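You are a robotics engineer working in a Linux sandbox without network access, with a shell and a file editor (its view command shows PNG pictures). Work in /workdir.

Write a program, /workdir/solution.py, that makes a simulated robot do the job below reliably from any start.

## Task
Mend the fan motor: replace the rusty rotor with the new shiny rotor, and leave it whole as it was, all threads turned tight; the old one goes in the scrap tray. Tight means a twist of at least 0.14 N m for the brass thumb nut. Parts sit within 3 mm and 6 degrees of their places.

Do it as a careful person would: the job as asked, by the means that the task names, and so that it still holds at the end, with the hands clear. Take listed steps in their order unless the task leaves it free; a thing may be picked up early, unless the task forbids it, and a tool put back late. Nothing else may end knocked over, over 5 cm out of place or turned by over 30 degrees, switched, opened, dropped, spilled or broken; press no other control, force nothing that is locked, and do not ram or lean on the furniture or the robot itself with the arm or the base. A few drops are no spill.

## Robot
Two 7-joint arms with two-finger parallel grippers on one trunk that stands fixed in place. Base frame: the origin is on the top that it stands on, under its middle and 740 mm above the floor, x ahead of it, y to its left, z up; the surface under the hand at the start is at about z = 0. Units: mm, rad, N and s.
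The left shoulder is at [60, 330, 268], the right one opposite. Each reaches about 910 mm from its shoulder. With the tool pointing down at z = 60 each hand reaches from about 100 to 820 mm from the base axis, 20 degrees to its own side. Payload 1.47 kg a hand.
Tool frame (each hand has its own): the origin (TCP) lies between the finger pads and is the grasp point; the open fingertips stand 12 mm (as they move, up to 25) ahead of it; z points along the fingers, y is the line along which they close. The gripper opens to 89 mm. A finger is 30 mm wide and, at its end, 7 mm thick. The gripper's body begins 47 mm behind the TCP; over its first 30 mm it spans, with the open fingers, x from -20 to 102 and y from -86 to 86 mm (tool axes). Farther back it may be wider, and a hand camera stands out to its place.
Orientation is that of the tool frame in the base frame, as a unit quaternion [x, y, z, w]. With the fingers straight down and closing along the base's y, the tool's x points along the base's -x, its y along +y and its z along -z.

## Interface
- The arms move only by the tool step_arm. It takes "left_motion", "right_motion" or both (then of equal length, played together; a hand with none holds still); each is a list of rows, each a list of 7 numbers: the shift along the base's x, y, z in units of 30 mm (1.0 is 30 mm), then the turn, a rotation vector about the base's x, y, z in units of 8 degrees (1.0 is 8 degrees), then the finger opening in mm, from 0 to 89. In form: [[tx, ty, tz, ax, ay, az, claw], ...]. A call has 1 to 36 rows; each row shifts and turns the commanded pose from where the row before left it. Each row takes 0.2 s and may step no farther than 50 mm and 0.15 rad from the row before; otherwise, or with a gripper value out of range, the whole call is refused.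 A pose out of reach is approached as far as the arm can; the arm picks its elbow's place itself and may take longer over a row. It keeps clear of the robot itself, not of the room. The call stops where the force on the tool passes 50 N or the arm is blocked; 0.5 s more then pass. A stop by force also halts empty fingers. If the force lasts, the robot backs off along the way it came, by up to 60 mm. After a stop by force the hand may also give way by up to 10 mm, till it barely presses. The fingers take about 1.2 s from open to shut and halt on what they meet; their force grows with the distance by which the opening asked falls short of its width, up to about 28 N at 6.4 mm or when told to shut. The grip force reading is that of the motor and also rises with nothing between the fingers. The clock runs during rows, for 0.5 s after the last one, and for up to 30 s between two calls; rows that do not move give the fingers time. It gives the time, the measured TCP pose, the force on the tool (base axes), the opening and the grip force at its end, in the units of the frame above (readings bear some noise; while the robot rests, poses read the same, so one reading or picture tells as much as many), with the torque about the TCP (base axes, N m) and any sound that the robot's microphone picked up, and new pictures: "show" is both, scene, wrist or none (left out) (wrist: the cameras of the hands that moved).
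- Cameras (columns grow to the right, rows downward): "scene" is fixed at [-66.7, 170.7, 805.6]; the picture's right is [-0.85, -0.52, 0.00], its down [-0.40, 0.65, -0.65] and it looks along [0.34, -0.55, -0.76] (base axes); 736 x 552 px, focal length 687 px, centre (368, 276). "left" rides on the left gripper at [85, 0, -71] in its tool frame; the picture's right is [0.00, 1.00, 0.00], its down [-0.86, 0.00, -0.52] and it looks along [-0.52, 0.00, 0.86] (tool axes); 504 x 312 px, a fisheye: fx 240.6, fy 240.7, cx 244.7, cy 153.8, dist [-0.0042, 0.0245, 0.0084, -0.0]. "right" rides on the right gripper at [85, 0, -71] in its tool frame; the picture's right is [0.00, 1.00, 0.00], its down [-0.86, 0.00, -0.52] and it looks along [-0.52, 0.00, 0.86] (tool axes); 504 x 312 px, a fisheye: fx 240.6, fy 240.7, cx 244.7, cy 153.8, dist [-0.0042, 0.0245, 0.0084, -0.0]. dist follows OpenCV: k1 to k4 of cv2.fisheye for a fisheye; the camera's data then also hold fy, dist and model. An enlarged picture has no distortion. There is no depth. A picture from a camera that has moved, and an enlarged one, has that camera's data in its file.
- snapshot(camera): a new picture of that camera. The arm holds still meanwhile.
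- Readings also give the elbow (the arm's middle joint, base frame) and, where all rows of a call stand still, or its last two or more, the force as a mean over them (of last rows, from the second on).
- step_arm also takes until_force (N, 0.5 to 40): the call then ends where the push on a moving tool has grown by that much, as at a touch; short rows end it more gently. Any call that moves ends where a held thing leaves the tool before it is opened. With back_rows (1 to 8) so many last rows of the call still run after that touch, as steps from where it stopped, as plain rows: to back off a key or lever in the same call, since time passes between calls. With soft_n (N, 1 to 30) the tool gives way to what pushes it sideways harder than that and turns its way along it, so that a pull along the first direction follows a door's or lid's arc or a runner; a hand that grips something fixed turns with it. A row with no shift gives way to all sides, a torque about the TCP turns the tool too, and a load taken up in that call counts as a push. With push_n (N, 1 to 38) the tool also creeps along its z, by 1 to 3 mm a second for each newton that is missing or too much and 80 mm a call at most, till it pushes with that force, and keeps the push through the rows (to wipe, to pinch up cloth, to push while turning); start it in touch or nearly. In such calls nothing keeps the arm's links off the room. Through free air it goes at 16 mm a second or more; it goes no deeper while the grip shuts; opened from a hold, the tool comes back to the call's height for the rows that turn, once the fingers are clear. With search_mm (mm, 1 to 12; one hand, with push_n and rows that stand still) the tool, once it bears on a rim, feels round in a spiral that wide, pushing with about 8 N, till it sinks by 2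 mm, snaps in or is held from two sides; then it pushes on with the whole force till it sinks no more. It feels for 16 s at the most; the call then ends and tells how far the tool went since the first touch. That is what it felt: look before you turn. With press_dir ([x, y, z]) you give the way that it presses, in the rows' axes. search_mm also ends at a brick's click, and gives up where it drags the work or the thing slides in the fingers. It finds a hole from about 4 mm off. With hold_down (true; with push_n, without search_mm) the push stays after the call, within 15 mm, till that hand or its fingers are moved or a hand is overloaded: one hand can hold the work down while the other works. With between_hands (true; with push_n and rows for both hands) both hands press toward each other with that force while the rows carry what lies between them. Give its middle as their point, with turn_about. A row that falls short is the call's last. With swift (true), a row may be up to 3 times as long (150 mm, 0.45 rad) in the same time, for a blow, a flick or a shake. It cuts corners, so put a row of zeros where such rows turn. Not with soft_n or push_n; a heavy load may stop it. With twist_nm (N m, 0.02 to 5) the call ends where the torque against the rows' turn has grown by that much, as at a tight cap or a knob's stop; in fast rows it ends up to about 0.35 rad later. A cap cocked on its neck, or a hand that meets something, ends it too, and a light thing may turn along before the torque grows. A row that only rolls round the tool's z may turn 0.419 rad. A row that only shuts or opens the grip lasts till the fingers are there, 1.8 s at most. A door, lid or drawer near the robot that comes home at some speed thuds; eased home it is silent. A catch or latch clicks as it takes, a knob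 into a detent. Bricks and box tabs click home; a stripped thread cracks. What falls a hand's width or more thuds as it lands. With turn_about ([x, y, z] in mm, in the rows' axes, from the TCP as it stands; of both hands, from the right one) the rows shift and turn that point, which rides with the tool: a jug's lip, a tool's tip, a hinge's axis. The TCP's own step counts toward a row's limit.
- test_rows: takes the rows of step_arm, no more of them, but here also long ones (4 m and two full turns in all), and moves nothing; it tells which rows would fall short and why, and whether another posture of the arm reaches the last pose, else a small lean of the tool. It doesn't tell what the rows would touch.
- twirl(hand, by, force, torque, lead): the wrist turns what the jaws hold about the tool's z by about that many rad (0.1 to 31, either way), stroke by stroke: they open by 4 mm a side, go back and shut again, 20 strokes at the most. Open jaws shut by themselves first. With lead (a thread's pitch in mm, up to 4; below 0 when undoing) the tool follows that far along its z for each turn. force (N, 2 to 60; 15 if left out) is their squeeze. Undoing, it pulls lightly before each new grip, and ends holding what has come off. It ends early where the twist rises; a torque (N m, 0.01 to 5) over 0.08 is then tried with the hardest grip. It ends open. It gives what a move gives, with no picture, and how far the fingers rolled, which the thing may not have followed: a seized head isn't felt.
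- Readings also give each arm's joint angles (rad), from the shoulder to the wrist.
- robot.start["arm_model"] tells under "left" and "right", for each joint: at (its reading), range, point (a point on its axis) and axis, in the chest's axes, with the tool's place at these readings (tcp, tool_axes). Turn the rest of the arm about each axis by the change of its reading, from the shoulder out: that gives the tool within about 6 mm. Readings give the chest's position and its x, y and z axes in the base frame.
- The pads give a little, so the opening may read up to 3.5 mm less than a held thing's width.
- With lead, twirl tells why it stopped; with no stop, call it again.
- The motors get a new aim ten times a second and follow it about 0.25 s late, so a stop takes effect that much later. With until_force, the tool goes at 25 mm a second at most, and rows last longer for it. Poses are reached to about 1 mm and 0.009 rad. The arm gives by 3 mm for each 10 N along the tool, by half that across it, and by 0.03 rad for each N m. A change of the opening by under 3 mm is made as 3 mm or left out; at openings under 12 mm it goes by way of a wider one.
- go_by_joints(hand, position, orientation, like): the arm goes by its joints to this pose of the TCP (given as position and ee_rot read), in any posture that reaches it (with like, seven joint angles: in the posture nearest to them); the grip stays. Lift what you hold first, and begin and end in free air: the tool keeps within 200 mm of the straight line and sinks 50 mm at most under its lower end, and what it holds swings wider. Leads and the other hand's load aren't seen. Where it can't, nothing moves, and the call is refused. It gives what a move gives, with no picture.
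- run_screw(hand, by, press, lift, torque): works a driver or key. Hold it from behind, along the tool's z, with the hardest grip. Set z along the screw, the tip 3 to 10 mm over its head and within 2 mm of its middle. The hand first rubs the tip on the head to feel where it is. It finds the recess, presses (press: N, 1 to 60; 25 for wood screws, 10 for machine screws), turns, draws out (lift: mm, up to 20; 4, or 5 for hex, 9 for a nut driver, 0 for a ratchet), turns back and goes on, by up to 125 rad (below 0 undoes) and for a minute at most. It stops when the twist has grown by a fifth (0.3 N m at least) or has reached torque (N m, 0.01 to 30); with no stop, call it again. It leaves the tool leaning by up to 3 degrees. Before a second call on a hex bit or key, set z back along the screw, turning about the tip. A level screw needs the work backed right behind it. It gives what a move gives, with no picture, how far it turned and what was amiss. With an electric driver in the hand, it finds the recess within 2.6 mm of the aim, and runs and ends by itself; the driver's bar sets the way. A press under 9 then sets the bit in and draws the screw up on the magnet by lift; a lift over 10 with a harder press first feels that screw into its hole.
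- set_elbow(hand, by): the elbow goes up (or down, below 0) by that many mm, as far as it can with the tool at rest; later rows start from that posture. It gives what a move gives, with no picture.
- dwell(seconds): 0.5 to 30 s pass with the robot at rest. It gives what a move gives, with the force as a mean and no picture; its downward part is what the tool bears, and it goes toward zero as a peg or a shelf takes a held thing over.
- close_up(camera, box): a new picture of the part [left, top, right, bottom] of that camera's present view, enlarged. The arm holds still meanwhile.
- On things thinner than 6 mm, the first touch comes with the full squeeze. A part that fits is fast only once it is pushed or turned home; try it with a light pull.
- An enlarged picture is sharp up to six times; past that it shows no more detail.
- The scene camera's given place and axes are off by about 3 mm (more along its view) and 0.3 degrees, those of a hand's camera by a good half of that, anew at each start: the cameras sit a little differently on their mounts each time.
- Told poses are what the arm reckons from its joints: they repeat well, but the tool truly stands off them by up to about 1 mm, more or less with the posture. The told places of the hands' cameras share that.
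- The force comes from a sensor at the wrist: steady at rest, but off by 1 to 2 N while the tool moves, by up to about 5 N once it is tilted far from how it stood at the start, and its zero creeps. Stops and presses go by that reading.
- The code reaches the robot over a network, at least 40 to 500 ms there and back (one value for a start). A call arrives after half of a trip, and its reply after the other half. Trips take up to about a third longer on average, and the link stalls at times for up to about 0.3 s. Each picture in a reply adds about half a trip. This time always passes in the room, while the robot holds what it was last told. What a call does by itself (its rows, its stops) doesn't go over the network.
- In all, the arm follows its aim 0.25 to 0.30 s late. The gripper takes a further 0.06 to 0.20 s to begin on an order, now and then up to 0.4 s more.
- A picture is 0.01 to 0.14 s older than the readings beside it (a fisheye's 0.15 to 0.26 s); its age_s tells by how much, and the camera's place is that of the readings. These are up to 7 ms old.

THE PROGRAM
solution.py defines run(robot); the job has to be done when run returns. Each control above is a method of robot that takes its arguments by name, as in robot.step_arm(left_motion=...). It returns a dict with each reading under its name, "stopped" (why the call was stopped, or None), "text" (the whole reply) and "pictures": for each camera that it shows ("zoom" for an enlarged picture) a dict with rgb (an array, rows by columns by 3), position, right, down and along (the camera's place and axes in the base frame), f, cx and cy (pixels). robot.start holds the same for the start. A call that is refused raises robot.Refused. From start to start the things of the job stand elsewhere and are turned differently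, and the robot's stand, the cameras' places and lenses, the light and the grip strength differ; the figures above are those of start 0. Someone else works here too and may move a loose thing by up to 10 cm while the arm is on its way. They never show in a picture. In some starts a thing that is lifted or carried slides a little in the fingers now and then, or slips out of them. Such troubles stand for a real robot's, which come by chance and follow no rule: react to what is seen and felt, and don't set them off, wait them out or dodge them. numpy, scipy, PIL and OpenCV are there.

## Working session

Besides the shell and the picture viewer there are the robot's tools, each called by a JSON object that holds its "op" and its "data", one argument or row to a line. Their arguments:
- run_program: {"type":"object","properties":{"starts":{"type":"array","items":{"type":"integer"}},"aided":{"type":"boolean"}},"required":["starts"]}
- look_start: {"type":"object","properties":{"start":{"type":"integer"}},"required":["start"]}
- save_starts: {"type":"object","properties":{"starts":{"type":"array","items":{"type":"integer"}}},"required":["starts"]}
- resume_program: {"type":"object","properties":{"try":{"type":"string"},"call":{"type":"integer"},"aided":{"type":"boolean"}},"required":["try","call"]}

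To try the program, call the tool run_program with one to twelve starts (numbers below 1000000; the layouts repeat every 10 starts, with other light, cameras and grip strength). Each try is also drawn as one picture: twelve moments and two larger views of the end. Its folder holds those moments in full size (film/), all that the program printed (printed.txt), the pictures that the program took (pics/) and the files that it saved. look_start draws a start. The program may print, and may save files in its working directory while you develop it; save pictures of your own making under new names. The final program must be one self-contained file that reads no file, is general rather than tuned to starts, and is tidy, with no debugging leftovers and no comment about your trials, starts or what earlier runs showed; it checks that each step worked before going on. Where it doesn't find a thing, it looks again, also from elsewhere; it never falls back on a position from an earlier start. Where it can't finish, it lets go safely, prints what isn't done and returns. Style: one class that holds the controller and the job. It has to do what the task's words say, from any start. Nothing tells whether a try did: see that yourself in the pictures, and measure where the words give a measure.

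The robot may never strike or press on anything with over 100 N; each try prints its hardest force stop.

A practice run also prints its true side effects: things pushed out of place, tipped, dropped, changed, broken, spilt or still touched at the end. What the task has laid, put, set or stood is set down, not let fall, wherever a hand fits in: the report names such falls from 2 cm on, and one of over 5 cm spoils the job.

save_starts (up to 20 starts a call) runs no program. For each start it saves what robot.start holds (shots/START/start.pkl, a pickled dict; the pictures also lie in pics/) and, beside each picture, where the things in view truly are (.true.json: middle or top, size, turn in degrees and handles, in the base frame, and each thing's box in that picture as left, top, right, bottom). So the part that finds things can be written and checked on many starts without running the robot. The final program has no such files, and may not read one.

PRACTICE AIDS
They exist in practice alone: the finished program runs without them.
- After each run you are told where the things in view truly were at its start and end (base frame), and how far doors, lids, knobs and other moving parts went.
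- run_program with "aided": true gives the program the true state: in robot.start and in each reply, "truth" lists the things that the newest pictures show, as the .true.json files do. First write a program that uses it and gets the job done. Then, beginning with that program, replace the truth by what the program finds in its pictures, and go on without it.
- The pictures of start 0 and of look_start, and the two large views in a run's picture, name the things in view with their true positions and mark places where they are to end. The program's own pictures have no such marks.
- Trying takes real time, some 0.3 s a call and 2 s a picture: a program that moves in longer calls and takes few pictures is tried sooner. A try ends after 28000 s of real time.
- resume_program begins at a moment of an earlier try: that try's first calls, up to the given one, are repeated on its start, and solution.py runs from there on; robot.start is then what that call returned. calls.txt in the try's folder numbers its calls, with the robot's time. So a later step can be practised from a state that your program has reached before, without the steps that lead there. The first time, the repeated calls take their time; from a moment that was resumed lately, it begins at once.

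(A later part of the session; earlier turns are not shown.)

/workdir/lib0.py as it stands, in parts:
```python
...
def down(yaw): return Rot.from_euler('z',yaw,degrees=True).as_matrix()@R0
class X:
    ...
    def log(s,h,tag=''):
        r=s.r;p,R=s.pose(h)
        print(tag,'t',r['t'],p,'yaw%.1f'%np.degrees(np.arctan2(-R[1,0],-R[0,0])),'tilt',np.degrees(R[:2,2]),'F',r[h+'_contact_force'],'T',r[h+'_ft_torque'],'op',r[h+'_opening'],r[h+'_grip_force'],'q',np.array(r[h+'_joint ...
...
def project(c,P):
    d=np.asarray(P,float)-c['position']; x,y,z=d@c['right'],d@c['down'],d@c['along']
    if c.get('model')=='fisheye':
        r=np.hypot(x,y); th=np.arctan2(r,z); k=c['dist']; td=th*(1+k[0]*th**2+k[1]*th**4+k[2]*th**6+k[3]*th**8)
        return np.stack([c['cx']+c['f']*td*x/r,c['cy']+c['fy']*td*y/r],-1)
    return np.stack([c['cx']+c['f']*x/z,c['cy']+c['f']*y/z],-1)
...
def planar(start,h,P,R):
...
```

View /workdir/tmp/a.png

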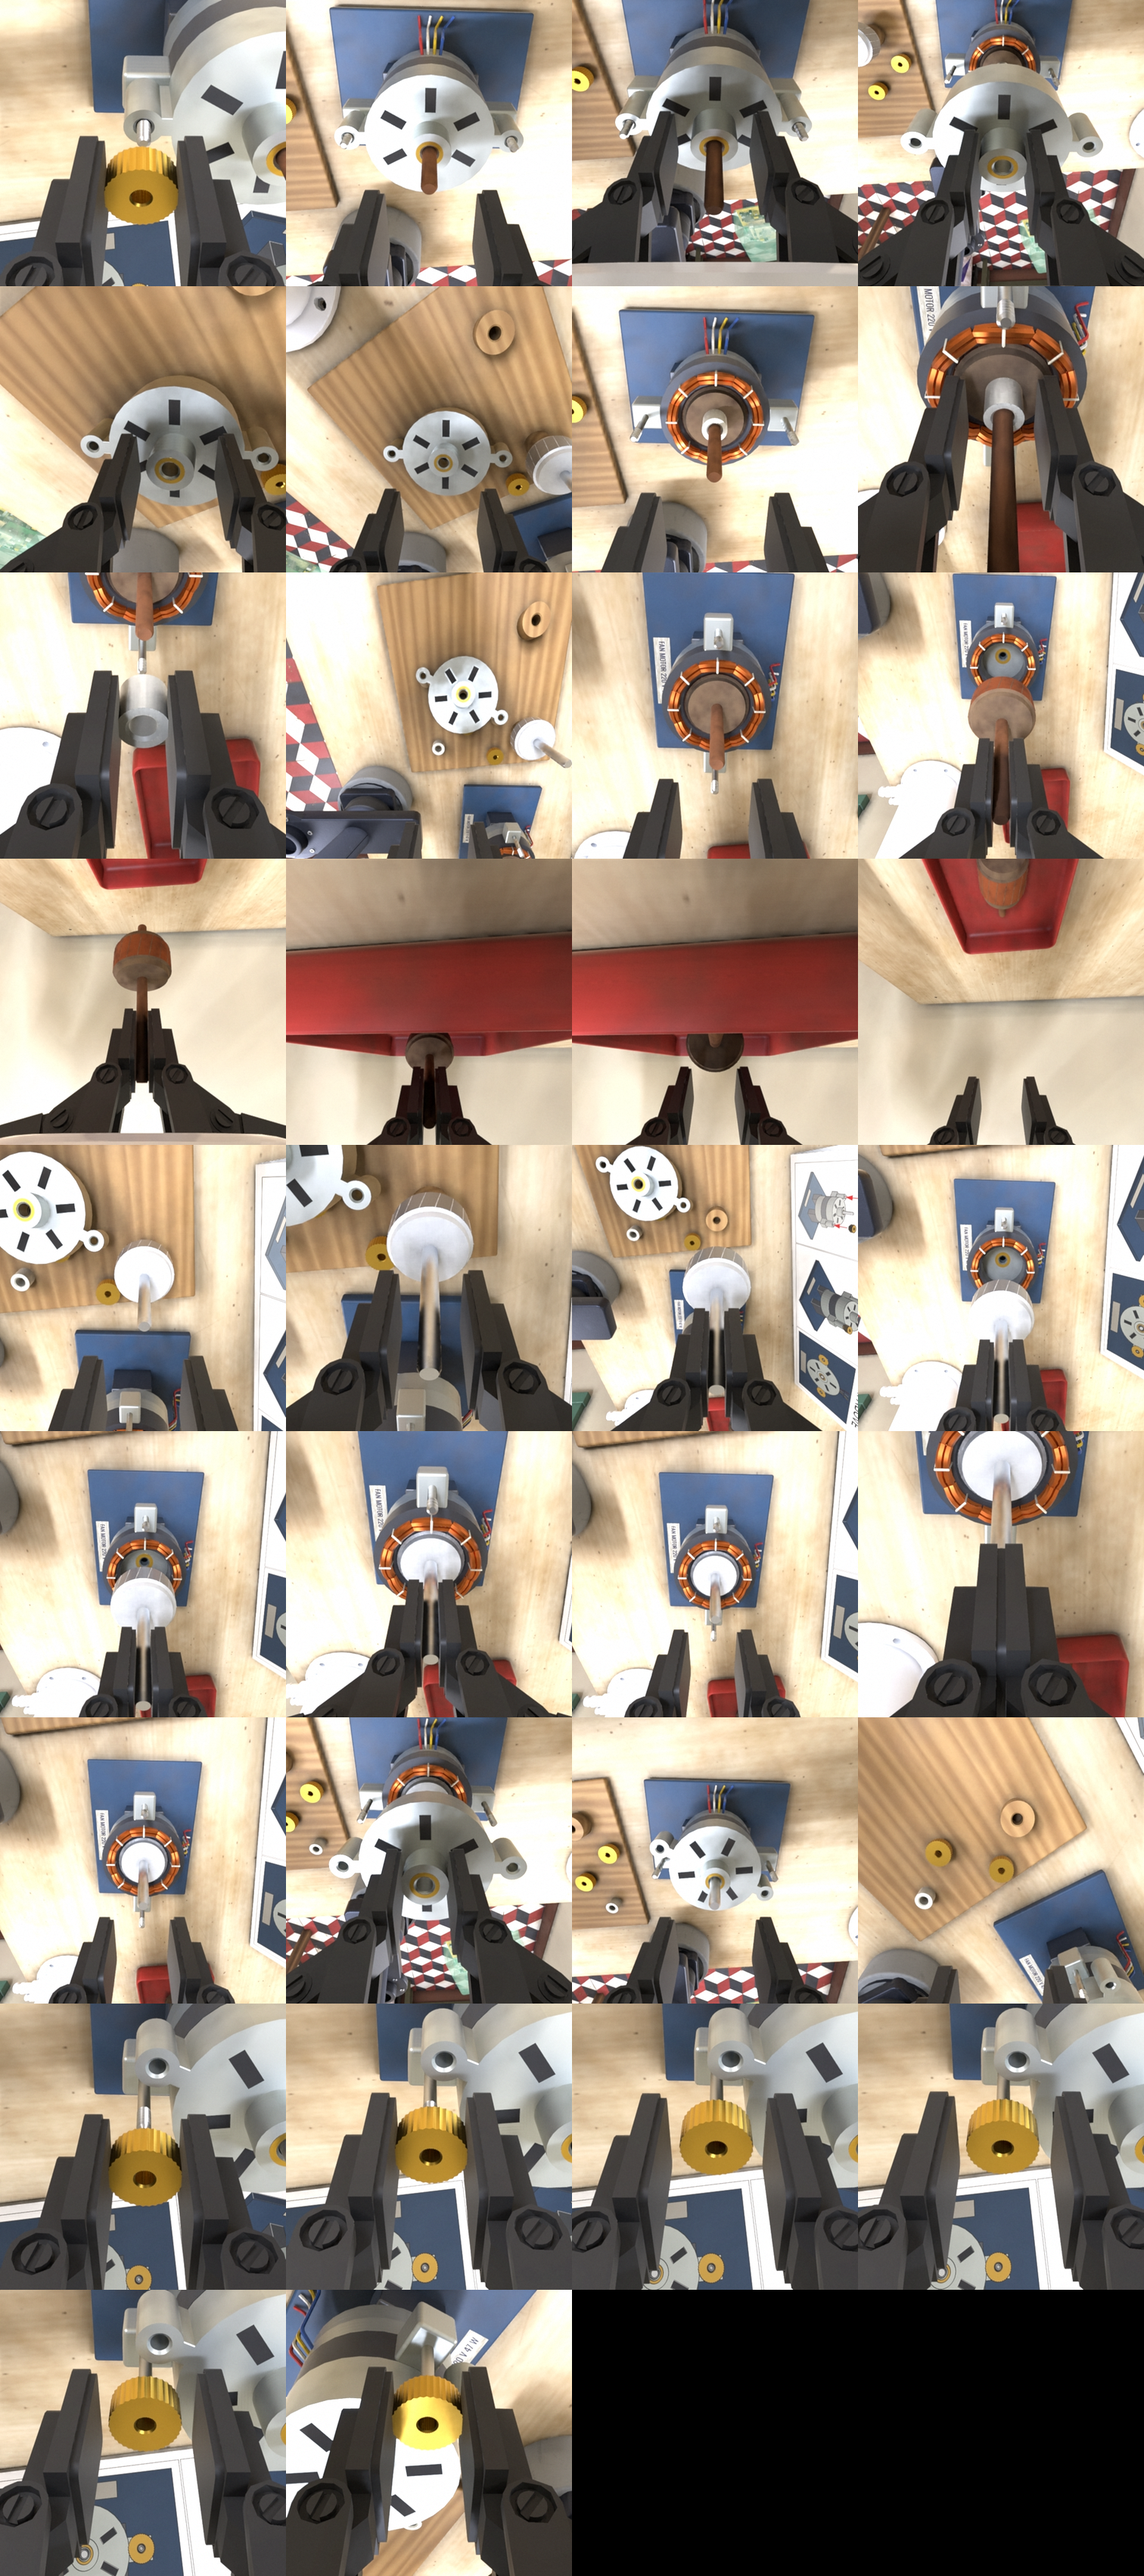

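```bash
cd /workdir && cat runs/011_start20/pics/008_zoom.json; echo; cat runs/011_start20/pics/004_left.json; echo; cat > util.py <<'EOF'
import json, numpy as np, cv2
from PIL import Image
def load(path):
    c=json.load(open(path[:-4]+'.json'))
    c['rgb']=np.array(Image.open(path).convert('RGB'))
    for k in ('position','right','down','along'): c[k]=np.array(c[k],float)
    return c
EOF
python - <<'EOF'
import pickle,numpy as np
from lib0 import *
for s in range(20):
    d=pickle.load(open(f'shots/{s}/start.pkl','rb'))
    print(s,np.round(d['left_position']),np.array(d['left_joint angles']),np.round(d['left_elbow']),'|',np.round(d['right_position']),np.array(d['right_joint angles']),np.round(d['right_elbow']))
print(d['arm_model']['right'])
EOF
```

```text
{"position": [288.6, -263.9, 305.0], "right": [0.2751, -0.9614, 0.0051], "down": [-0.8235, -0.2329, 0.5173], "along": [-0.4961, -0.1465, -0.8558], "f": 574.8, "cx": 253.9, "cy": 335.2, "age_s": 0.197}
{"position": [445.9, 330.1, 492.2], "right": [0.0028, -1.0, 0.0014], "down": [-0.8551, -0.0017, 0.5183], "along": [-0.5183, -0.0027, -0.8551], "f": 240.6, "cx": 244.7, "cy": 153.8, "fy": 240.7, "dist": [-0.0042, 0.0245, 0.0084, -0.0], "model": "fisheye", "age_s": 0.188}
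0 [385. -72. 368.] [ 0.8   0.15  0.1   1.46 -0.02  1.53 -2.24] [123. 258. 550.] | [ 186. -710.  311.] [-1.22 -0.27 -0.02  2.08 -0.01  1.33  1.9 ] [  50. -305.  565.]
1 [462. -28. 351.] [ 0.58  0.22  0.18  1.41 -0.04  1.51 -2.39] [152. 259. 542.] | [ 356. -484.  380.] [-1.05 -0.53  0.4   2.05  0.2   1.58  2.45] [  25. -229.  546.]
2 [385. -74. 376.] [ 0.74  0.16  0.17  1.42 -0.03  1.56 -2.23] [127. 257. 549.] | [ 409. -493.  289.] [-1.07 -0.38  0.54  2.18  0.2   1.29  2.52] [  52. -259.  557.]
3 [319. -35. 395.] [ 0.69 -0.08  0.25  1.65  0.02  1.57 -2.2 ] [ 72. 303. 564.] | [ 550. -330.  357.] [ 1.84 -0.46 -1.5   1.6  -0.46  1.58 -2.8 ] [ 144. -439.  532.]
4 [363. 288. 341.] [ 1.05 -0.77 -0.59  2.22 -0.4   1.59 -2.55] [  0. 495. 509.] | [390. -40. 326.] [ 0.64 -0.14  0.07  1.91  0.01  1.37 -2.43] [  67. -320.  565.]
5 [390. -39. 331.] [ 0.81  0.05  0.03  1.68 -0.    1.41 -2.3 ] [106. 279. 558.] | [ 358. -409.  319.] [-0.95 -0.69  0.49  2.29  0.3   1.48  2.56] [  -8. -194.  524.]
6 [462. -25. 331.] [ 0.59  0.21  0.15  1.49 -0.03  1.44 -2.4 ] [148. 261. 544.] | [ 406. -495.  301.] [-1.07 -0.38  0.53  2.15  0.2   1.33  2.52] [  51. -258.  557.]
7 [389. -45. 289.] [ 0.79  0.07  0.06  1.78 -0.    1.29 -2.29] [108. 276. 557.] | [  69. -730.  331.] [-1.49 -0.27 -0.05  2.02 -0.01  1.39  1.6 ] [  55. -304.  564.]
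8 [462.  -5. 327.] [ 0.52  0.16  0.2   1.56 -0.03  1.42 -2.43] [140. 273. 549.] | [ 186. -710.  346.] [-1.23 -0.26 -0.02  1.97 -0.01  1.43  1.9 ] [  51. -306.  565.]
9 [364. 143. 376.] [ 0.92 -0.41 -0.28  2.   -0.11  1.54 -2.48] [ 28. 395. 557.] | [ 550. -331.  357.] [ 1.87 -0.59 -1.42  1.58 -0.59  1.64 -2.71] [ 156. -465.  515.]
10 [462.  -6. 286.] [ 0.5   0.16  0.21  1.68 -0.04  1.31 -2.42] [141. 273. 549.] | [ 186. -710.  378.] [-1.19 -0.25 -0.05  1.87 -0.01  1.52  1.9 ] [  50. -311.  565.]
11 [387. -63. 338.] [ 0.72  0.12  0.17  1.59 -0.02  1.44 -2.25] [118. 267. 553.] | [ 346. -522.  354.] [-0.97 -0.47  0.28  2.11  0.13  1.49  2.42] [  22. -249.  552.]
12 [390. -42. 320.] [ 0.74  0.06  0.11  1.71 -0.01  1.38 -2.29] [108. 279. 557.] | [ 344. -509.  313.] [-1.   -0.53  0.34  2.25  0.17  1.39  2.41] [  18. -233.  546.]
13 [387. -59. 287.] [ 0.78  0.1   0.1   1.75 -0.01  1.29 -2.26] [114. 269. 554.] | [ 434. -330.  287.] [ 1.45 -0.94 -0.99  2.16 -0.74  1.61 -2.46] [  78. -552.  465.]
14 [380. 264. 292.] [ 0.68 -0.57 -0.38  2.34 -0.21  1.35 -2.74] [-18. 419. 541.] | [383. -82. 308.] [ 0.72 -0.25 -0.06  2.07 -0.01  1.32 -2.47] [  47. -346.  565.]
15 [463.  -0. 331.] [ 0.49  0.15  0.21  1.57 -0.03  1.43 -2.43] [138. 275. 550.] | [ 423. -498.  352.] [-1.12 -0.32  0.57  1.96  0.17  1.46  2.55] [  64. -272.  560.]
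16 [462. -25. 299.] [ 0.58  0.2   0.16  1.59 -0.03  1.35 -2.4 ] [147. 263. 545.] | [ 359. -526.  340.] [-1.   -0.44  0.33  2.12  0.14  1.44  2.43] [  31. -254.  554.]
17 [390. -32. 303.] [ 0.73  0.04  0.11  1.78 -0.    1.32 -2.31] [103. 284. 559.] | [  69. -730.  326.] [-1.49 -0.27 -0.05  2.04 -0.01  1.37  1.6 ] [  55. -304.  564.]
18 [392. -14. 369.] [ 0.64  0.01  0.16  1.63 -0.    1.51 -2.33] [ 99. 290. 561.] | [ 186. -710.  395.] [-1.2  -0.24 -0.04  1.81 -0.01  1.57  1.9 ] [  51. -314.  565.]
19 [405. 225. 333.] [ 1.3  -0.6  -0.74  2.11 -0.39  1.5  -2.46] [ 58. 468. 532.] | [ 433. -330.  333.] [ 0.93 -0.51 -0.72  2.08 -0.33  1.47 -2.82] [  23. -439.  543.]
{'at': [0.93375, -0.51348, -0.71873, 2.0827, -0.33039, 1.46643, -2.82429], 'range': [[-3.05433, 3.05433], [-2.02458, 2.05949], [-3.05433, 3.05433], [-0.05236, 3.15905], [-3.05433, 3.05433], [-1.65806, 3.10669], [-3.05433, 3.05433]], 'point': [[60.0, -330.0, 0.0], [60.0, -330.0, 0.0], [-25.6, -445.7, 255.3], [22.7, -438.6, 274.7], [361.3, -353.5, 311.8], [361.3, -353.5, 311.8], [433.5, -329.6, 214.8]], 'axis': [[0.0, 0.0, 1.0], [-0.8038, 0.5949, 0.0], [-0.2922, -0.3948, 0.8711], [-0.2638, 0.9087, 0.3234], [0.9445, 0.3114, -0.1044], [-0.313, 0.9498, 0.0009], [-0.0005, 0.0008, -1.0]], 'slides': [False, False, False, False, False, False, False], 'tcp': [433.4, -329.5, 65.0], 'tool_axes': [[-1.0, -0.001, 0.0005], [-0.001, 1.0, 0.0008], [-0.0005, 0.0008, -1.0]]}
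```

```bash
cd /workdir && python - <<'EOF'
import pickle,numpy as np
from lib0 import *
def pts(m,q,chest):
    R=np.eye(3);t=np.zeros(3);out=[]
    for a,p,q0,qi in zip(m['axis'],m['point'],m['at'],q):
        a=np.array(a);p=np.array(p)
        out.append(R@p+t+chest)
        Ri=Rot.from_rotvec(a/np.linalg.norm(a)*(qi-q0)).as_matrix()
        t=t+R@(p-Ri@p);R=R@Ri
    out.append(R@m['tcp']+t+chest)
    return np.array(out)
for s,h in ((9,'right'),(13,'right'),(4,'left'),(3,'right')):
    d=pickle.load(open(f'shots/{s}/start.pkl','rb'))
    P=np.array([360,330 if h=='left' else -330,420.])
    q1,e=planar(d,h,P,down(180)); q0=np.array(d[h+'_joint angles'])
    print(s,h,q1)
    for a in np.linspace(0,1,6):
        p=pts(d['arm_model'][h],q0+(q1-q0)*a,np.array(d['chest position']))
        print('  ',p[2].round(),p[3].round(),p[4].round(),p[7].round())
EOF
cat runs/011_start9/printed.txt | cut -c1-400 | head -5
```

```text
9 right [ 0.   -0.54 -0.    1.98 -0.    1.7   0.  ]
   [ 109. -486.  511.] [ 156. -465.  516.] [ 480. -362.  604.] [ 549. -330.  357.]
   [  48. -491.  513.] [  97. -476.  525.] [ 419. -402.  643.] [ 502. -356.  403.]
   [  -9. -473.  515.] [  39. -464.  533.] [ 358. -412.  672.] [ 452. -366.  437.]
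   [ -54. -436.  516.] [  -8. -432.  540.] [ 309. -395.  688.] [ 409. -360.  452.]
   [ -83. -386.  518.] [ -38. -384.  544.] [ 283. -363.  686.] [ 377. -345.  447.]
   [ -91. -330.  519.] [ -46. -330.  547.] [ 284. -330.  667.] [ 360. -330.  420.]
13 right [ 0.   -0.54  0.    1.98  0.    1.7   0.  ]
   [  32. -564.  442.] [  78. -553.  465.] [ 375. -379.  534.] [ 434. -331.  287.]
   [ -28. -533.  460.] [  16. -526.  488.] [ 328. -401.  588.] [ 408. -362.  346.]
   [ -72. -487.  477.] [ -30. -483.  507.] [ 288. -397.  629.] [ 381. -372.  389.]
   [ -97. -434.  492.] [ -55. -430.  523.] [ 266. -376.  655.] [ 361. -365.  415.]
   [-103. -379.  506.] [ -60. -377.  536.] [ 265. -350.  667.] [ 354. -348.  425.]
   [ -91. -330.  519.] [ -46. -330.  546.] [ 284. -330.  667.] [ 360. -330.  420.]
4 left [-0.   -0.54 -0.    1.98 -0.    1.7  -0.  ]
   [-41. 507. 478.] [  0. 495. 509.] [300. 329. 588.] [363. 287. 341.]
   [-69. 475. 487.] [-28. 465. 518.] [285. 337. 613.] [358. 305. 367.]
   [-88. 439. 496.] [-47. 431. 527.] [275. 338. 633.] [354. 316. 388.]
   [-98. 401. 504.] [-55. 395. 534.] [271. 336. 648.] [352. 323. 403.]
   [-99. 364. 512.] [-55. 361. 541.] [274. 332. 660.] [354. 327. 414.]
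   [-91. 330. 519.] [-46. 330. 546.] [284. 330. 667.] [360. 330. 420.]
3 right [-0.   -0.54  0.    1.98 -0.    1.7   0.  ]
   [  95. -456.  530.] [ 144. -439.  532.] [ 478. -356.  603.] [ 549. -330.  357.]
   [  47. -465.  528.] [  97. -452.  537.] [ 430. -392.  632.] [ 507. -350.  389.]
   [  -3. -454.  526.] [  47. -447.  541.] [ 376. -405.  658.] [ 462. -359.  419.]
   [ -46. -426.  524.] [   2. -423.  545.] [ 327. -395.  675.] [ 419. -357.  437.]
   [ -77. -383.  522.] [ -31. -382.  547.] [ 294. -367.  679.] [ 384. -345.  438.]
   [ -91. -330.  519.] [ -46. -330.  546.] [ 284. -330.  667.] [ 360. -330.  420.]
right [360, -330, 420] ['the right forearm leant on something, up to 39 N', 'stops so far: 1', 'stopped (right hand): the arm was blocked; the commanded pose is now the measured one'] stopped (right hand): the arm was blocked; the commanded pose is now the measured one
left [226.  43. 235.] ['the right forearm leant on something, up to 20 N', 'stops so far: 1'] None
left [226.  43. 235.] ['the right forearm leant on something, up to 19 N', 'stops so far: 1'] None
left [226.  43. 235.] ['the right forearm leant on something, up to 13 N', 'stops so far: 1'] None
left [226.  43. 260.] ['the right forearm leant on something, up to 18 N', 'stops so far: 1'] None
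```

View /workdir/runs/011_start9/film.png

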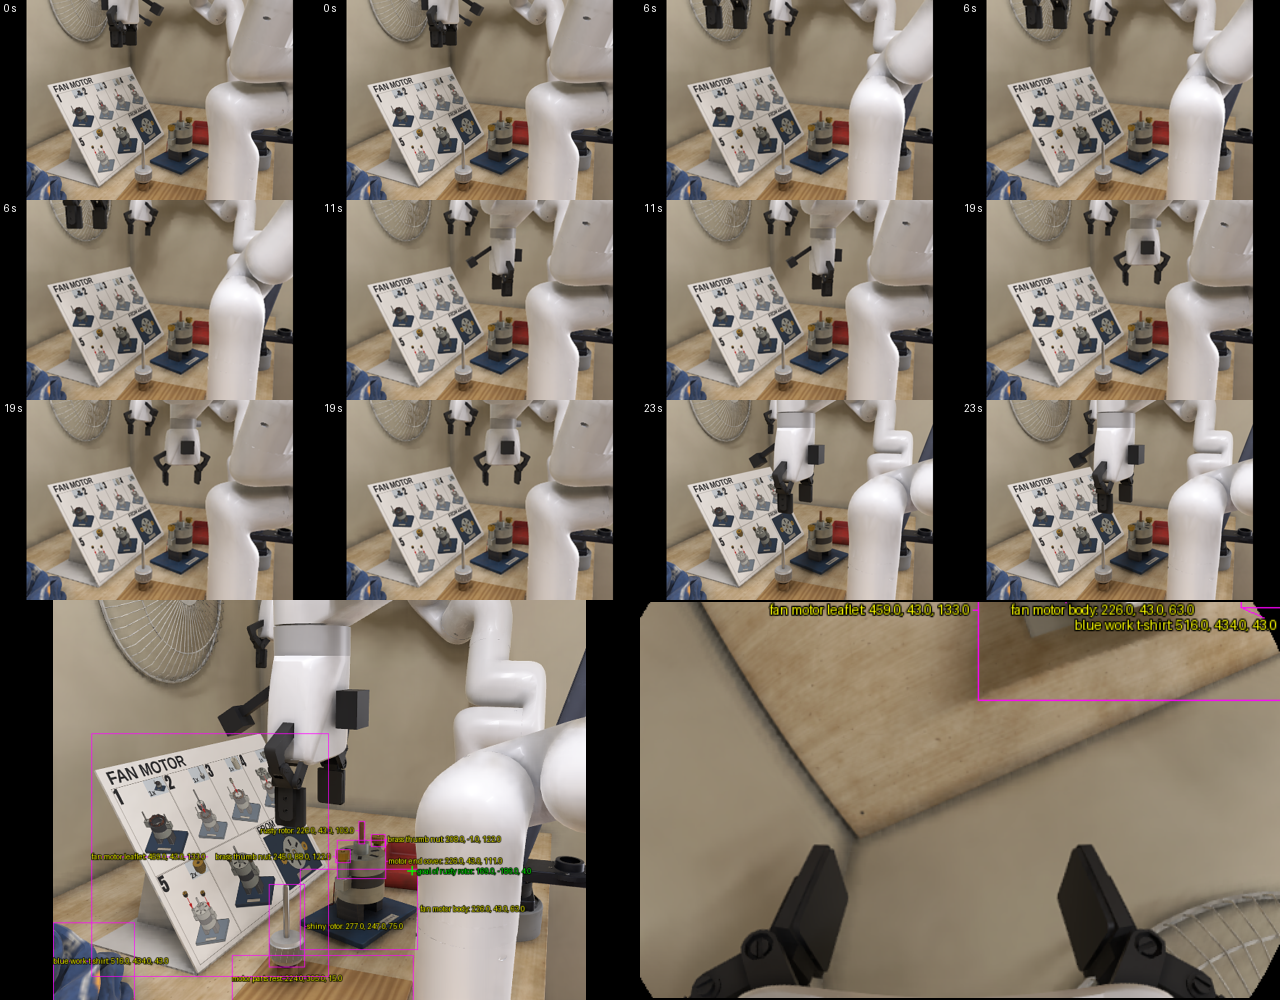

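```bash
cd /workdir && cat > tmp/o.py <<'EOF'
import sys; sys.path.insert(0,'/workdir')
from util import *; from lib0 import project
def ortho(c,ctr,half,z,res):
    s=np.arange(-half,half,res)+res/2
    P=np.stack(np.broadcast_arrays(ctr[0]-s[:,None],ctr[1]-s[None,:],z),-1).astype(float)
    uv=project(c,P).astype(np.float32)
    im=cv2.remap(c['rgb'],uv[...,0]-.5,uv[...,1]-.5,cv2.INTER_CUBIC).copy()
    for k in range(-int(half//10)*10,int(half)+1,10):
        u=int((k+half)/res); 
        cv2.line(im,(u,0),(u,8),(255,0,0)); cv2.line(im,(0,u),(8,u),(255,0,0))
    return im
if __name__=='__main__':
    c=load('runs/011_start20/pics/008_zoom.png')
    a=ortho(c,(207,-288),65,115,0.2); b=ortho(c,(207,-288),65,130,0.2)
    c=load('runs/011_start20/pics/016_zoom.png')
    d=ortho(c,(207,-288),104,10,0.32)
    c=load('runs/008_start1/pics/158_zoom.png')
    e=ortho(c,(189,-61),65,95,0.2)
    Image.fromarray(np.vstack([np.hstack([a,b]),np.hstack([d,e])])).save('tmp/a.png')
EOF
python tmp/o.py
```

```text
(no output)
```

View /workdir/tmp/a.png

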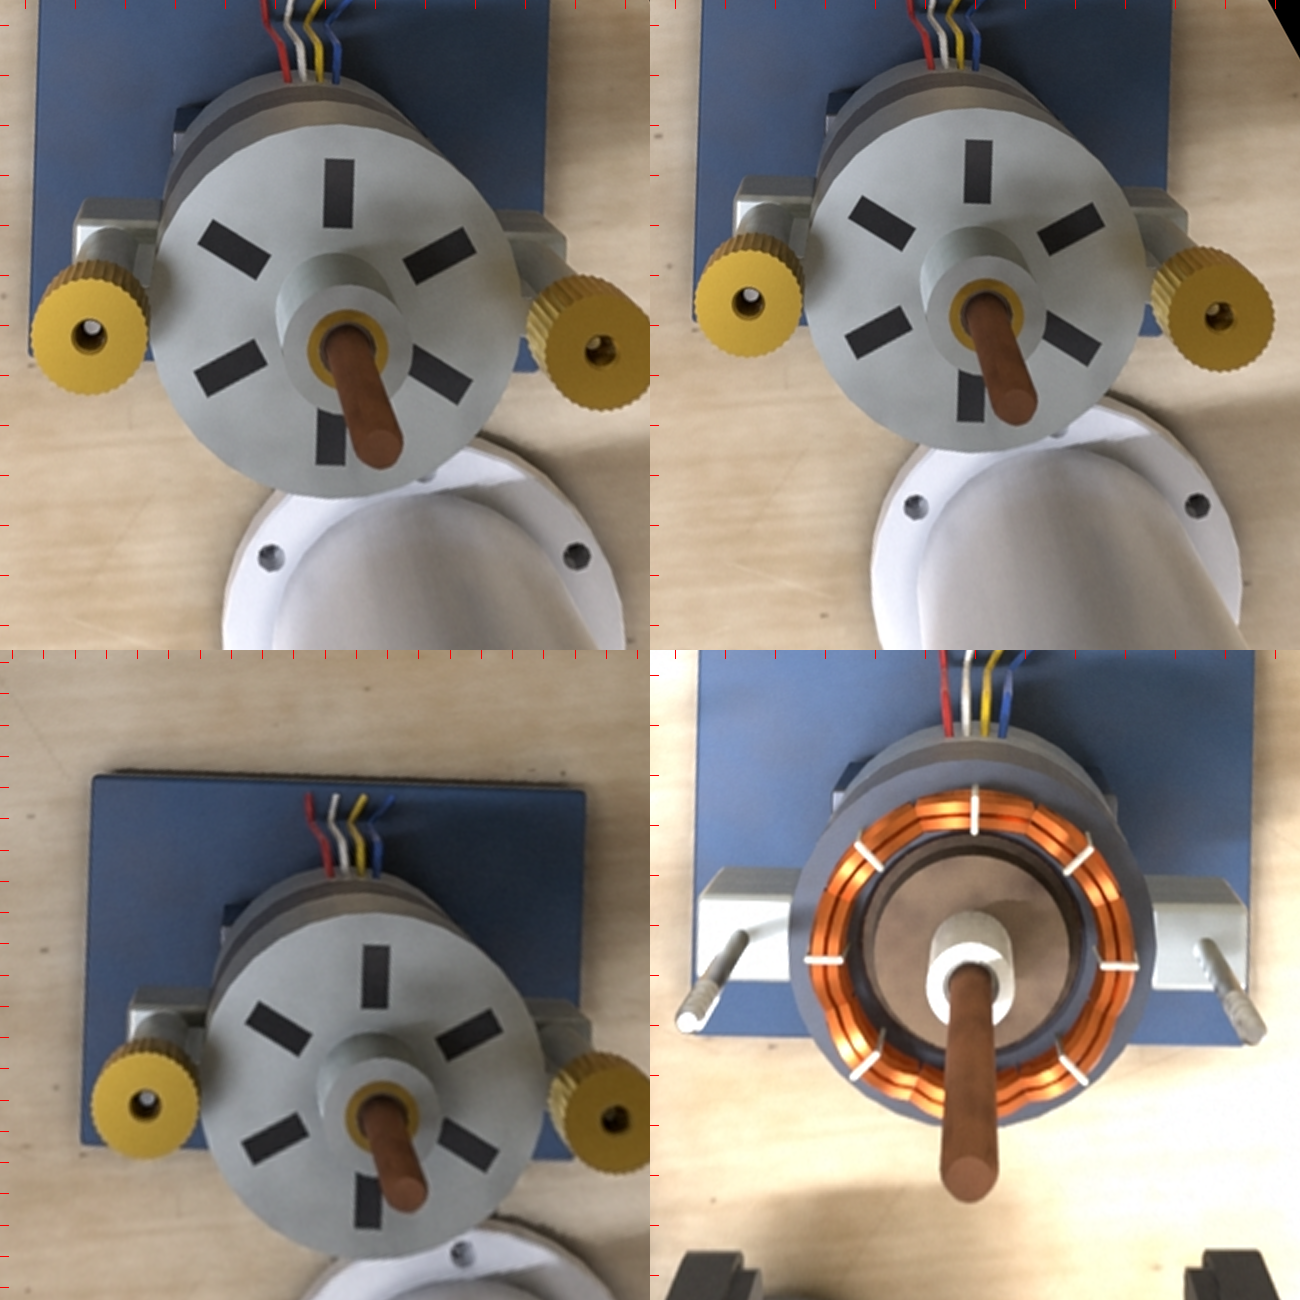

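```bash
mkdir -p /workdir/src && cd /workdir && cat > src/vis.py <<'EOF'
import cv2
import numpy as np
from scipy.optimize import least_squares
from scipy.spatial.transform import Rotation

UP = np.array([0.0, 0.0, 1.0])

# Colour contrasts, as weights on the relative red, green and blue inside an edge against outside it.
DARK, LIGHT = (-0.33, -0.33, -0.33), (0.33, 0.33, 0.33)
BLUE, BRASS, RED = (-1, 0, 1), (0, 1, -1), (1, -1, 0)
PALE, WOOD = (-1, 0, 1.3), (1.5, -0.5, -1.5)


def turn(rotvec):
    return Rotation.from_rotvec(rotvec).as_matrix()


def yawed(degrees):
    return turn(UP * np.radians(degrees))


def yaw_of(rot):
    return np.degrees(np.arctan2(rot[1, 0], rot[0, 0]))


def ring(radius, z, colour, wall=0.0, count=32, at=(0, 0)):
    """Edge points of a circle: x, y, z, outward normal, height of the wall below it, contrast."""
    angles = (np.arange(count) + 0.5) * 2 * np.pi / count
    return np.array([[at[0] + radius * c, at[1] + radius * s, z, c, s, wall, *colour]
                     for c, s in zip(np.cos(angles), np.sin(angles))])


def box(length, width, z, colour, wall=0.0, count=(12, 9), at=(0, 0), yaw=0):
    """Edge points of a rectangle, in the form that ring gives."""
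    edges = []
    for sign in (-1, 1):
        edges += [[t * length, sign * width / 2, 0, sign] for t in (np.arange(count[0]) + 1) / (count[0] + 1) - 0.5]
        edges += [[sign * length / 2, t * width, sign, 0] for t in (np.arange(count[1]) + 1) / (count[1] + 1) - 0.5]
    rot = yawed(yaw)[:2, :2]
    return np.array([[*rot @ np.add(e[:2], at), z, *rot @ e[2:], wall, *colour] for e in edges])


class View:
    """A picture with its camera, in which the edge models of things are sought and fitted."""

    def __init__(self, picture, mount):
        self.cam, self.mount = picture, mount
        self.rgb = picture['rgb'].astype(np.float32) + 12
        self.eye = np.array(picture['position'], float)
        self.axes = np.array([picture[k] for k in ('right', 'down', 'along')], float)

    def project(self, points, mount=None):
        cam, mount = self.cam, self.mount if mount is None else mount
        local = ((points - self.eye) @ self.axes.T - mount[:3]) @ turn(mount[3:6])
        if cam.get('model') == 'fisheye':
            off = np.maximum(np.hypot(local[..., 0], local[..., 1]), 1e-6)
            angle = np.arctan2(off, local[..., 2])
            scale = angle * np.polyval([*cam['dist'][::-1], 1], angle ** 2) / off
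        else:
            scale = 1 / np.maximum(local[..., 2], 1e-6)
        return local[..., :2] * (scale * cam['f'] * (1 + mount[6]))[..., None] + [cam['cx'], cam['cy']]

    def colours(self, points):
        """Colours at a two-dimensional array of points, NaN outside the picture."""
        pixels = (self.project(points) - 0.5).astype(np.float32)
        return cv2.remap(self.rgb, pixels, None, cv2.INTER_LINEAR, borderValue=(np.nan,) * 3)

    def search(self, shape, centre, reach, step, yaws=(0,), height=0.0):
        """Scores an upright shape over a grid of places; gives the grid, the scores and the best yaws."""
        pad = int(np.hypot(shape[:, 0], shape[:, 1]).max() / step) + 4
        half = (np.broadcast_to(reach, 2) / step).astype(int)
        grid = np.stack(np.meshgrid(*[c + step * np.arange(-h - pad, h + pad + 1) for c, h in zip(centre, half)],
                                    indexing='ij'), -1)
        layers = {}

        def window(array, offset):
            i, j = np.round(offset / step).astype(int) + pad
            return array[i:i + 2 * half[0] + 1, j:j + 2 * half[1] + 1]

        def contrast(point, normal, z, colour):
            key = (z, *colour)
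            if key not in layers:
                plane = np.dstack([grid, np.full(grid.shape[:2], z + height)])
                layers[key] = np.log(self.colours(plane)) @ colour.astype(np.float32)
            return window(layers[key], point - 1.3 * step * normal) - window(layers[key], point + 1.3 * step * normal)

        places, scores = window(grid, np.zeros(2)), []
        for yaw in yaws:
            rot, total = yawed(yaw)[:2, :2], 0
            for edge in shape:
                point, normal = rot @ edge[:2], rot @ edge[3:5]
                value = contrast(point, normal, edge[2], edge[6:])
                if edge[5]:
                    facing = places @ normal < (self.eye[:2] - point) @ normal
                    value = np.where(facing, contrast(point, normal, edge[2] - edge[5], edge[6:]), value)
                total = total + np.nan_to_num(np.clip(value / 0.3, -0.5, 1))
            scores.append(total / len(shape))
        return places, np.max(scores, 0), np.asarray(yaws)[np.argmax(scores, 0)]

    def outline(self, shape, place, rot):
        """The shape's points and normals in its own frame; a wall that faces the camera ends at its foot."""
        points, normals = shape[:, :3].copy(), np.c_[shape[:, 3:5], np.zeros(len(shape))]
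        facing = np.sum(((self.eye - place) @ rot - points) * normals, 1) > 0
        points[:, 2] -= facing * shape[:, 5]
        return points, normals

    def edges(self, shape, place, rot, reach):
        """Seeks each model edge within reach along its normal.

        Gives the points that found one, the pixels found, the vectors that turn a pixel error
        into millimetres across the edge, and the share of the points that lie in the picture.
        """
        points, normals = self.outline(shape, place, rot)
        world, outward = place + points @ rot.T, normals @ rot.T
        pixel = self.project(world)
        across = self.project(world + outward) - pixel
        along = self.project(world + np.cross(rot[:, 2], outward)) - pixel
        gauge = np.linalg.inv(np.stack([across, along], -1) + 1e-6 * np.eye(2))[:, 0]
        step = np.median(np.linalg.norm(gauge, axis=1)) / 2
        span = int(reach / step) + 7
        shifts = np.arange(-span, span + 1) * step
        line = world[:, None] + shifts[:, None] * outward[:, None]
        profile = sum(self.colours(line + k * 3 * step * np.cross(rot[:, 2], outward)[:, None]) for k in (-1, 0, 1))
        inner = sum(profile[:, k:k - 11] for k in range(5))
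        outer = sum(profile[:, k + 6:k - 5] for k in range(5))
        value = np.sum(2 * (inner - outer) / (inner + outer) * shape[:, None, 6:], -1)
        seen = np.isfinite(value).all(1)
        value, shifts = np.nan_to_num(value), shifts[5:-6]
        peak = (value[:, 1:-1] >= value[:, :-2]) & (value[:, 1:-1] > value[:, 2:])
        best = np.argmax(peak * np.tanh(value[:, 1:-1] / 0.4) / (1 + (shifts[1:-1] / reach) ** 2), 1) + 1
        left, top, right = (value[np.arange(len(best)), best + k] for k in (-1, 0, 1))
        good = seen & (top > 0.1) & (top >= left) & (top > right)
        shift = shifts[best] + step * 0.5 * (left - right) / np.minimum(left - 2 * top + right, -1e-6)
        return points[good], self.project(world + shift[:, None] * outward)[good], gauge[good], seen.mean()


def fit(views, shape, place, rot, slack, reach, mount_slack=(0,) * 7):
    """Fits a shape's pose to its edges in the views.

    slack is how far the pose may differ, in mm and rad along the shape's own axes, and mount_slack
    the same for the camera's mount. Gives the pose, the mount and the share of edges that agree.
    """
    spread = np.r_[slack, mount_slack]
    free = spread > 0

    def unpack(values):
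        change = np.zeros(len(spread))
        change[free] = values * spread[free]
        return place + rot @ change[:3], rot @ turn(change[3:6]), views[0].mount + change[6:]

    def errors(values):
        now_place, now_rot, mount = unpack(values)
        return np.concatenate([np.sum((view.project(now_place + points @ now_rot.T, mount) - pixels) * gauge, 1)
                               for view, (points, pixels, gauge, _) in zip(views, found)])

    values = np.zeros(free.sum())
    pixel = np.linalg.norm(place + rot @ shape[:, :3].mean(0) - views[0].eye) / views[0].cam['f']
    grain = max(0.15, 0.5 * pixel)
    for width in (reach, reach / 2, reach / 4, 0):
        width = max(width, 4 * grain)
        now_place, now_rot, mount = unpack(values)
        found = [View(view.cam, mount).edges(shape, now_place, now_rot, width) for view in views]
        values = least_squares(lambda v: np.r_[errors(v) / grain, v], values, loss='cauchy',
                               f_scale=width / 4 / grain, max_nfev=25).x
    seen = max(sum(f[3] for f in found), 0.6 * len(views)) * len(shape)
    return (*unpack(values), np.sum(np.abs(errors(values)) < 3 * grain) / seen)
EOF
cat >> util.py <<'EOF'
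def draw(view,shape,place,rot,scale=2,found=None,im=None,col=(0,255,0)):
    if im is None: im=cv2.resize(view.cam['rgb'],None,fx=scale,fy=scale,interpolation=cv2.INTER_CUBIC).copy()
    p,n=view.outline(shape,place,rot)
    for u in view.project(place+p@rot.T): cv2.circle(im,tuple(((u*scale-.5)*16).astype(int).tolist()),20,col,-1,cv2.LINE_AA,4)
    return im
LAY={0:((207,-288,-92),(215,-34,-88),(272,-86),(231,-563,-109)),1:((189,-61,-91),(143,151,-85),(203,101),(250,-376,-84)),2:((261,-281,-86),(201,-15,-76),(268,-54),(269,-518,-81)),3:((185,-146,-70),(192,152,-87),(251,100),(192,-399,-89)),4:((219,93,-84),(235,387,-94),(286,328),(186,-169,-93)),5:((210,-261,-92),(186,-37,-70),(257,-70),(253,-564,-86)),6:((252,-264,-78),(185,-30,-90),(240,-85),(281,-554,-91)),7:((205,-322,-78),(171,-57,-87),(229,-110),(202,-551,-66)),8:((232,-304,-104),(197,-28,-77),(263,-70),(231,-517,-87)),9:((226,43,-112),(224,305,-92),(277,247),(169,-186,-90))}
def grid(ims,cols,out):
    w=max(i.shape[1] for i in ims);h=max(i.shape[0] for i in ims)
    W=np.zeros((h*((len(ims)+cols-1)//cols),w*cols,3),np.uint8)
    for k,i in enumerate(ims): W[h*(k//cols):h*(k//cols)+i.shape[0],w*(k%cols):w*(k%cols)+i.shape[1]]=i
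    Image.fromarray(W).save(out)
np.set_printoptions(precision=2,suppress=True,linewidth=200)
EOF
cat > tmp/t1.py <<'EOF'
import sys,glob,time; sys.path[:0]=['/workdir','/workdir/src']
from util import *; from vis import *
PLATE=box(160,120,10,BLUE,wall=10)
TRAY=box(180,130,32,RED,wall=32,count=(8,6))
REST=box(200,200,10,WOOD,wall=10,count=(9,9))
SLOTS=np.vstack([box(14,6,115,DARK,count=(3,1),at=(24,0),yaw=30+60*k) for k in range(6)])
SHINY=np.vstack([ring(22,67,PALE,wall=35)])
for s in (20,21,22,23,24,25,26,27,28,19,13):
    fs=sorted(glob.glob(f'runs/011_start{s}/pics/00[45]_*.png'))
    L=LAY[s%10]
    for f in fs:
        v=View(load(f),np.zeros(7)); out=[]
        t=time.time()
        for nm,sh,yaws,tr in (('plate',PLATE,range(-180,0,5),L[0]),('rest',REST,range(-135,-45,4),L[1]),('tray',TRAY,range(-180,0,5),L[3]),('shiny',SHINY,[0],L[2])):
            pl,sc,yw=v.search(sh,(260,0),(200,750),3 if nm=='shiny' else 4,yaws)
            i=np.unravel_index(sc.argmax(),sc.shape)
            far=np.linalg.norm(pl-pl[i],axis=-1)>60
            ok=np.linalg.norm(pl[i]-tr[:2])<12
            out.append('%s %s %.2f/%.2f'%(nm,'ok ' if ok else 'BAD',sc[i],sc[far].max()))
        print(s,f[-9:-4],' | '.join(out),'%.1fs'%(time.time()-t))
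EOF
python tmp/t1.py
```

```text
20 _left plate BAD 0.70/0.47 | rest ok  0.94/0.50 | tray BAD 0.50/0.50 | shiny BAD 0.69/0.63 0.9s
20 right plate ok  0.75/0.41 | rest ok  0.99/0.60 | tray ok  0.98/0.42 | shiny BAD 0.63/0.63 0.8s
21 _left plate ok  0.75/0.50 | rest ok  0.88/0.68 | tray ok  0.84/0.38 | shiny ok  0.69/0.58 0.9s
21 right plate ok  0.78/0.45 | rest ok  0.84/0.58 | tray ok  0.97/0.38 | shiny ok  0.70/0.67 0.9s
22 _left plate ok  0.71/0.46 | rest ok  0.92/0.46 | tray BAD 0.42/0.39 | shiny BAD 0.64/0.63 0.9s
22 right plate ok  0.71/0.45 | rest ok  0.99/0.61 | tray ok  0.97/0.49 | shiny ok  0.68/0.66 0.9s
23 _left plate ok  0.73/0.42 | rest ok  0.94/0.70 | tray BAD 0.95/0.45 | shiny ok  0.62/0.57 0.9s
23 right plate ok  0.71/0.58 | rest ok  0.97/0.63 | tray ok  1.00/0.42 | shiny BAD 0.63/0.63 0.9s
24 _left plate ok  0.80/0.41 | rest ok  0.96/0.66 | tray ok  0.98/0.44 | shiny ok  0.87/0.75 0.9s
24 right plate ok  0.68/0.44 | rest ok  0.70/0.56 | tray ok  0.96/0.41 | shiny BAD 0.64/0.58 0.9s
25 _left plate BAD 0.67/0.48 | rest ok  0.81/0.43 | tray BAD 0.38/0.37 | shiny BAD 0.69/0.64 0.9s
25 right plate ok  0.77/0.42 | rest ok  0.89/0.65 | tray ok  1.00/0.43 | shiny ok  0.69/0.67 0.9s
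26 _left plate BAD 0.73/0.48 | rest ok  0.91/0.45 | tray BAD 0.41/0.40 | shiny BAD 0.62/0.58 0.9s
26 right plate ok  0.73/0.41 | rest ok  0.94/0.64 | tray ok  1.00/0.42 | shiny BAD 0.71/0.71 0.9s
27 _left plate ok  0.68/0.44 | rest ok  0.88/0.55 | tray BAD 0.54/0.47 | shiny BAD 0.59/0.59 0.8s
27 right plate ok  0.78/0.42 | rest ok  0.93/0.61 | tray ok  0.99/0.44 | shiny ok  0.67/0.64 0.8s
28 _left plate ok  0.77/0.42 | rest ok  0.88/0.53 | tray BAD 0.41/0.38 | shiny BAD 0.62/0.62 0.8s
28 right plate ok  0.75/0.49 | rest ok  1.00/0.60 | tray ok  0.97/0.40 | shiny BAD 0.62/0.62 0.8s
19 _left plate ok  0.74/0.42 | rest ok  0.97/0.61 | tray ok  0.89/0.40 | shiny ok  0.78/0.73 0.8s
19 right plate ok  0.72/0.53 | rest ok  0.94/0.54 | tray ok  1.00/0.40 | shiny BAD 0.70/0.63 0.9s
13 _left plate ok  0.73/0.42 | rest ok  0.93/0.72 | tray ok  0.95/0.45 | shiny BAD 0.60/0.59 0.9s
13 right plate ok  0.67/0.47 | rest ok  0.97/0.60 | tray ok  0.99/0.40 | shiny ok  0.65/0.60 0.9s
```

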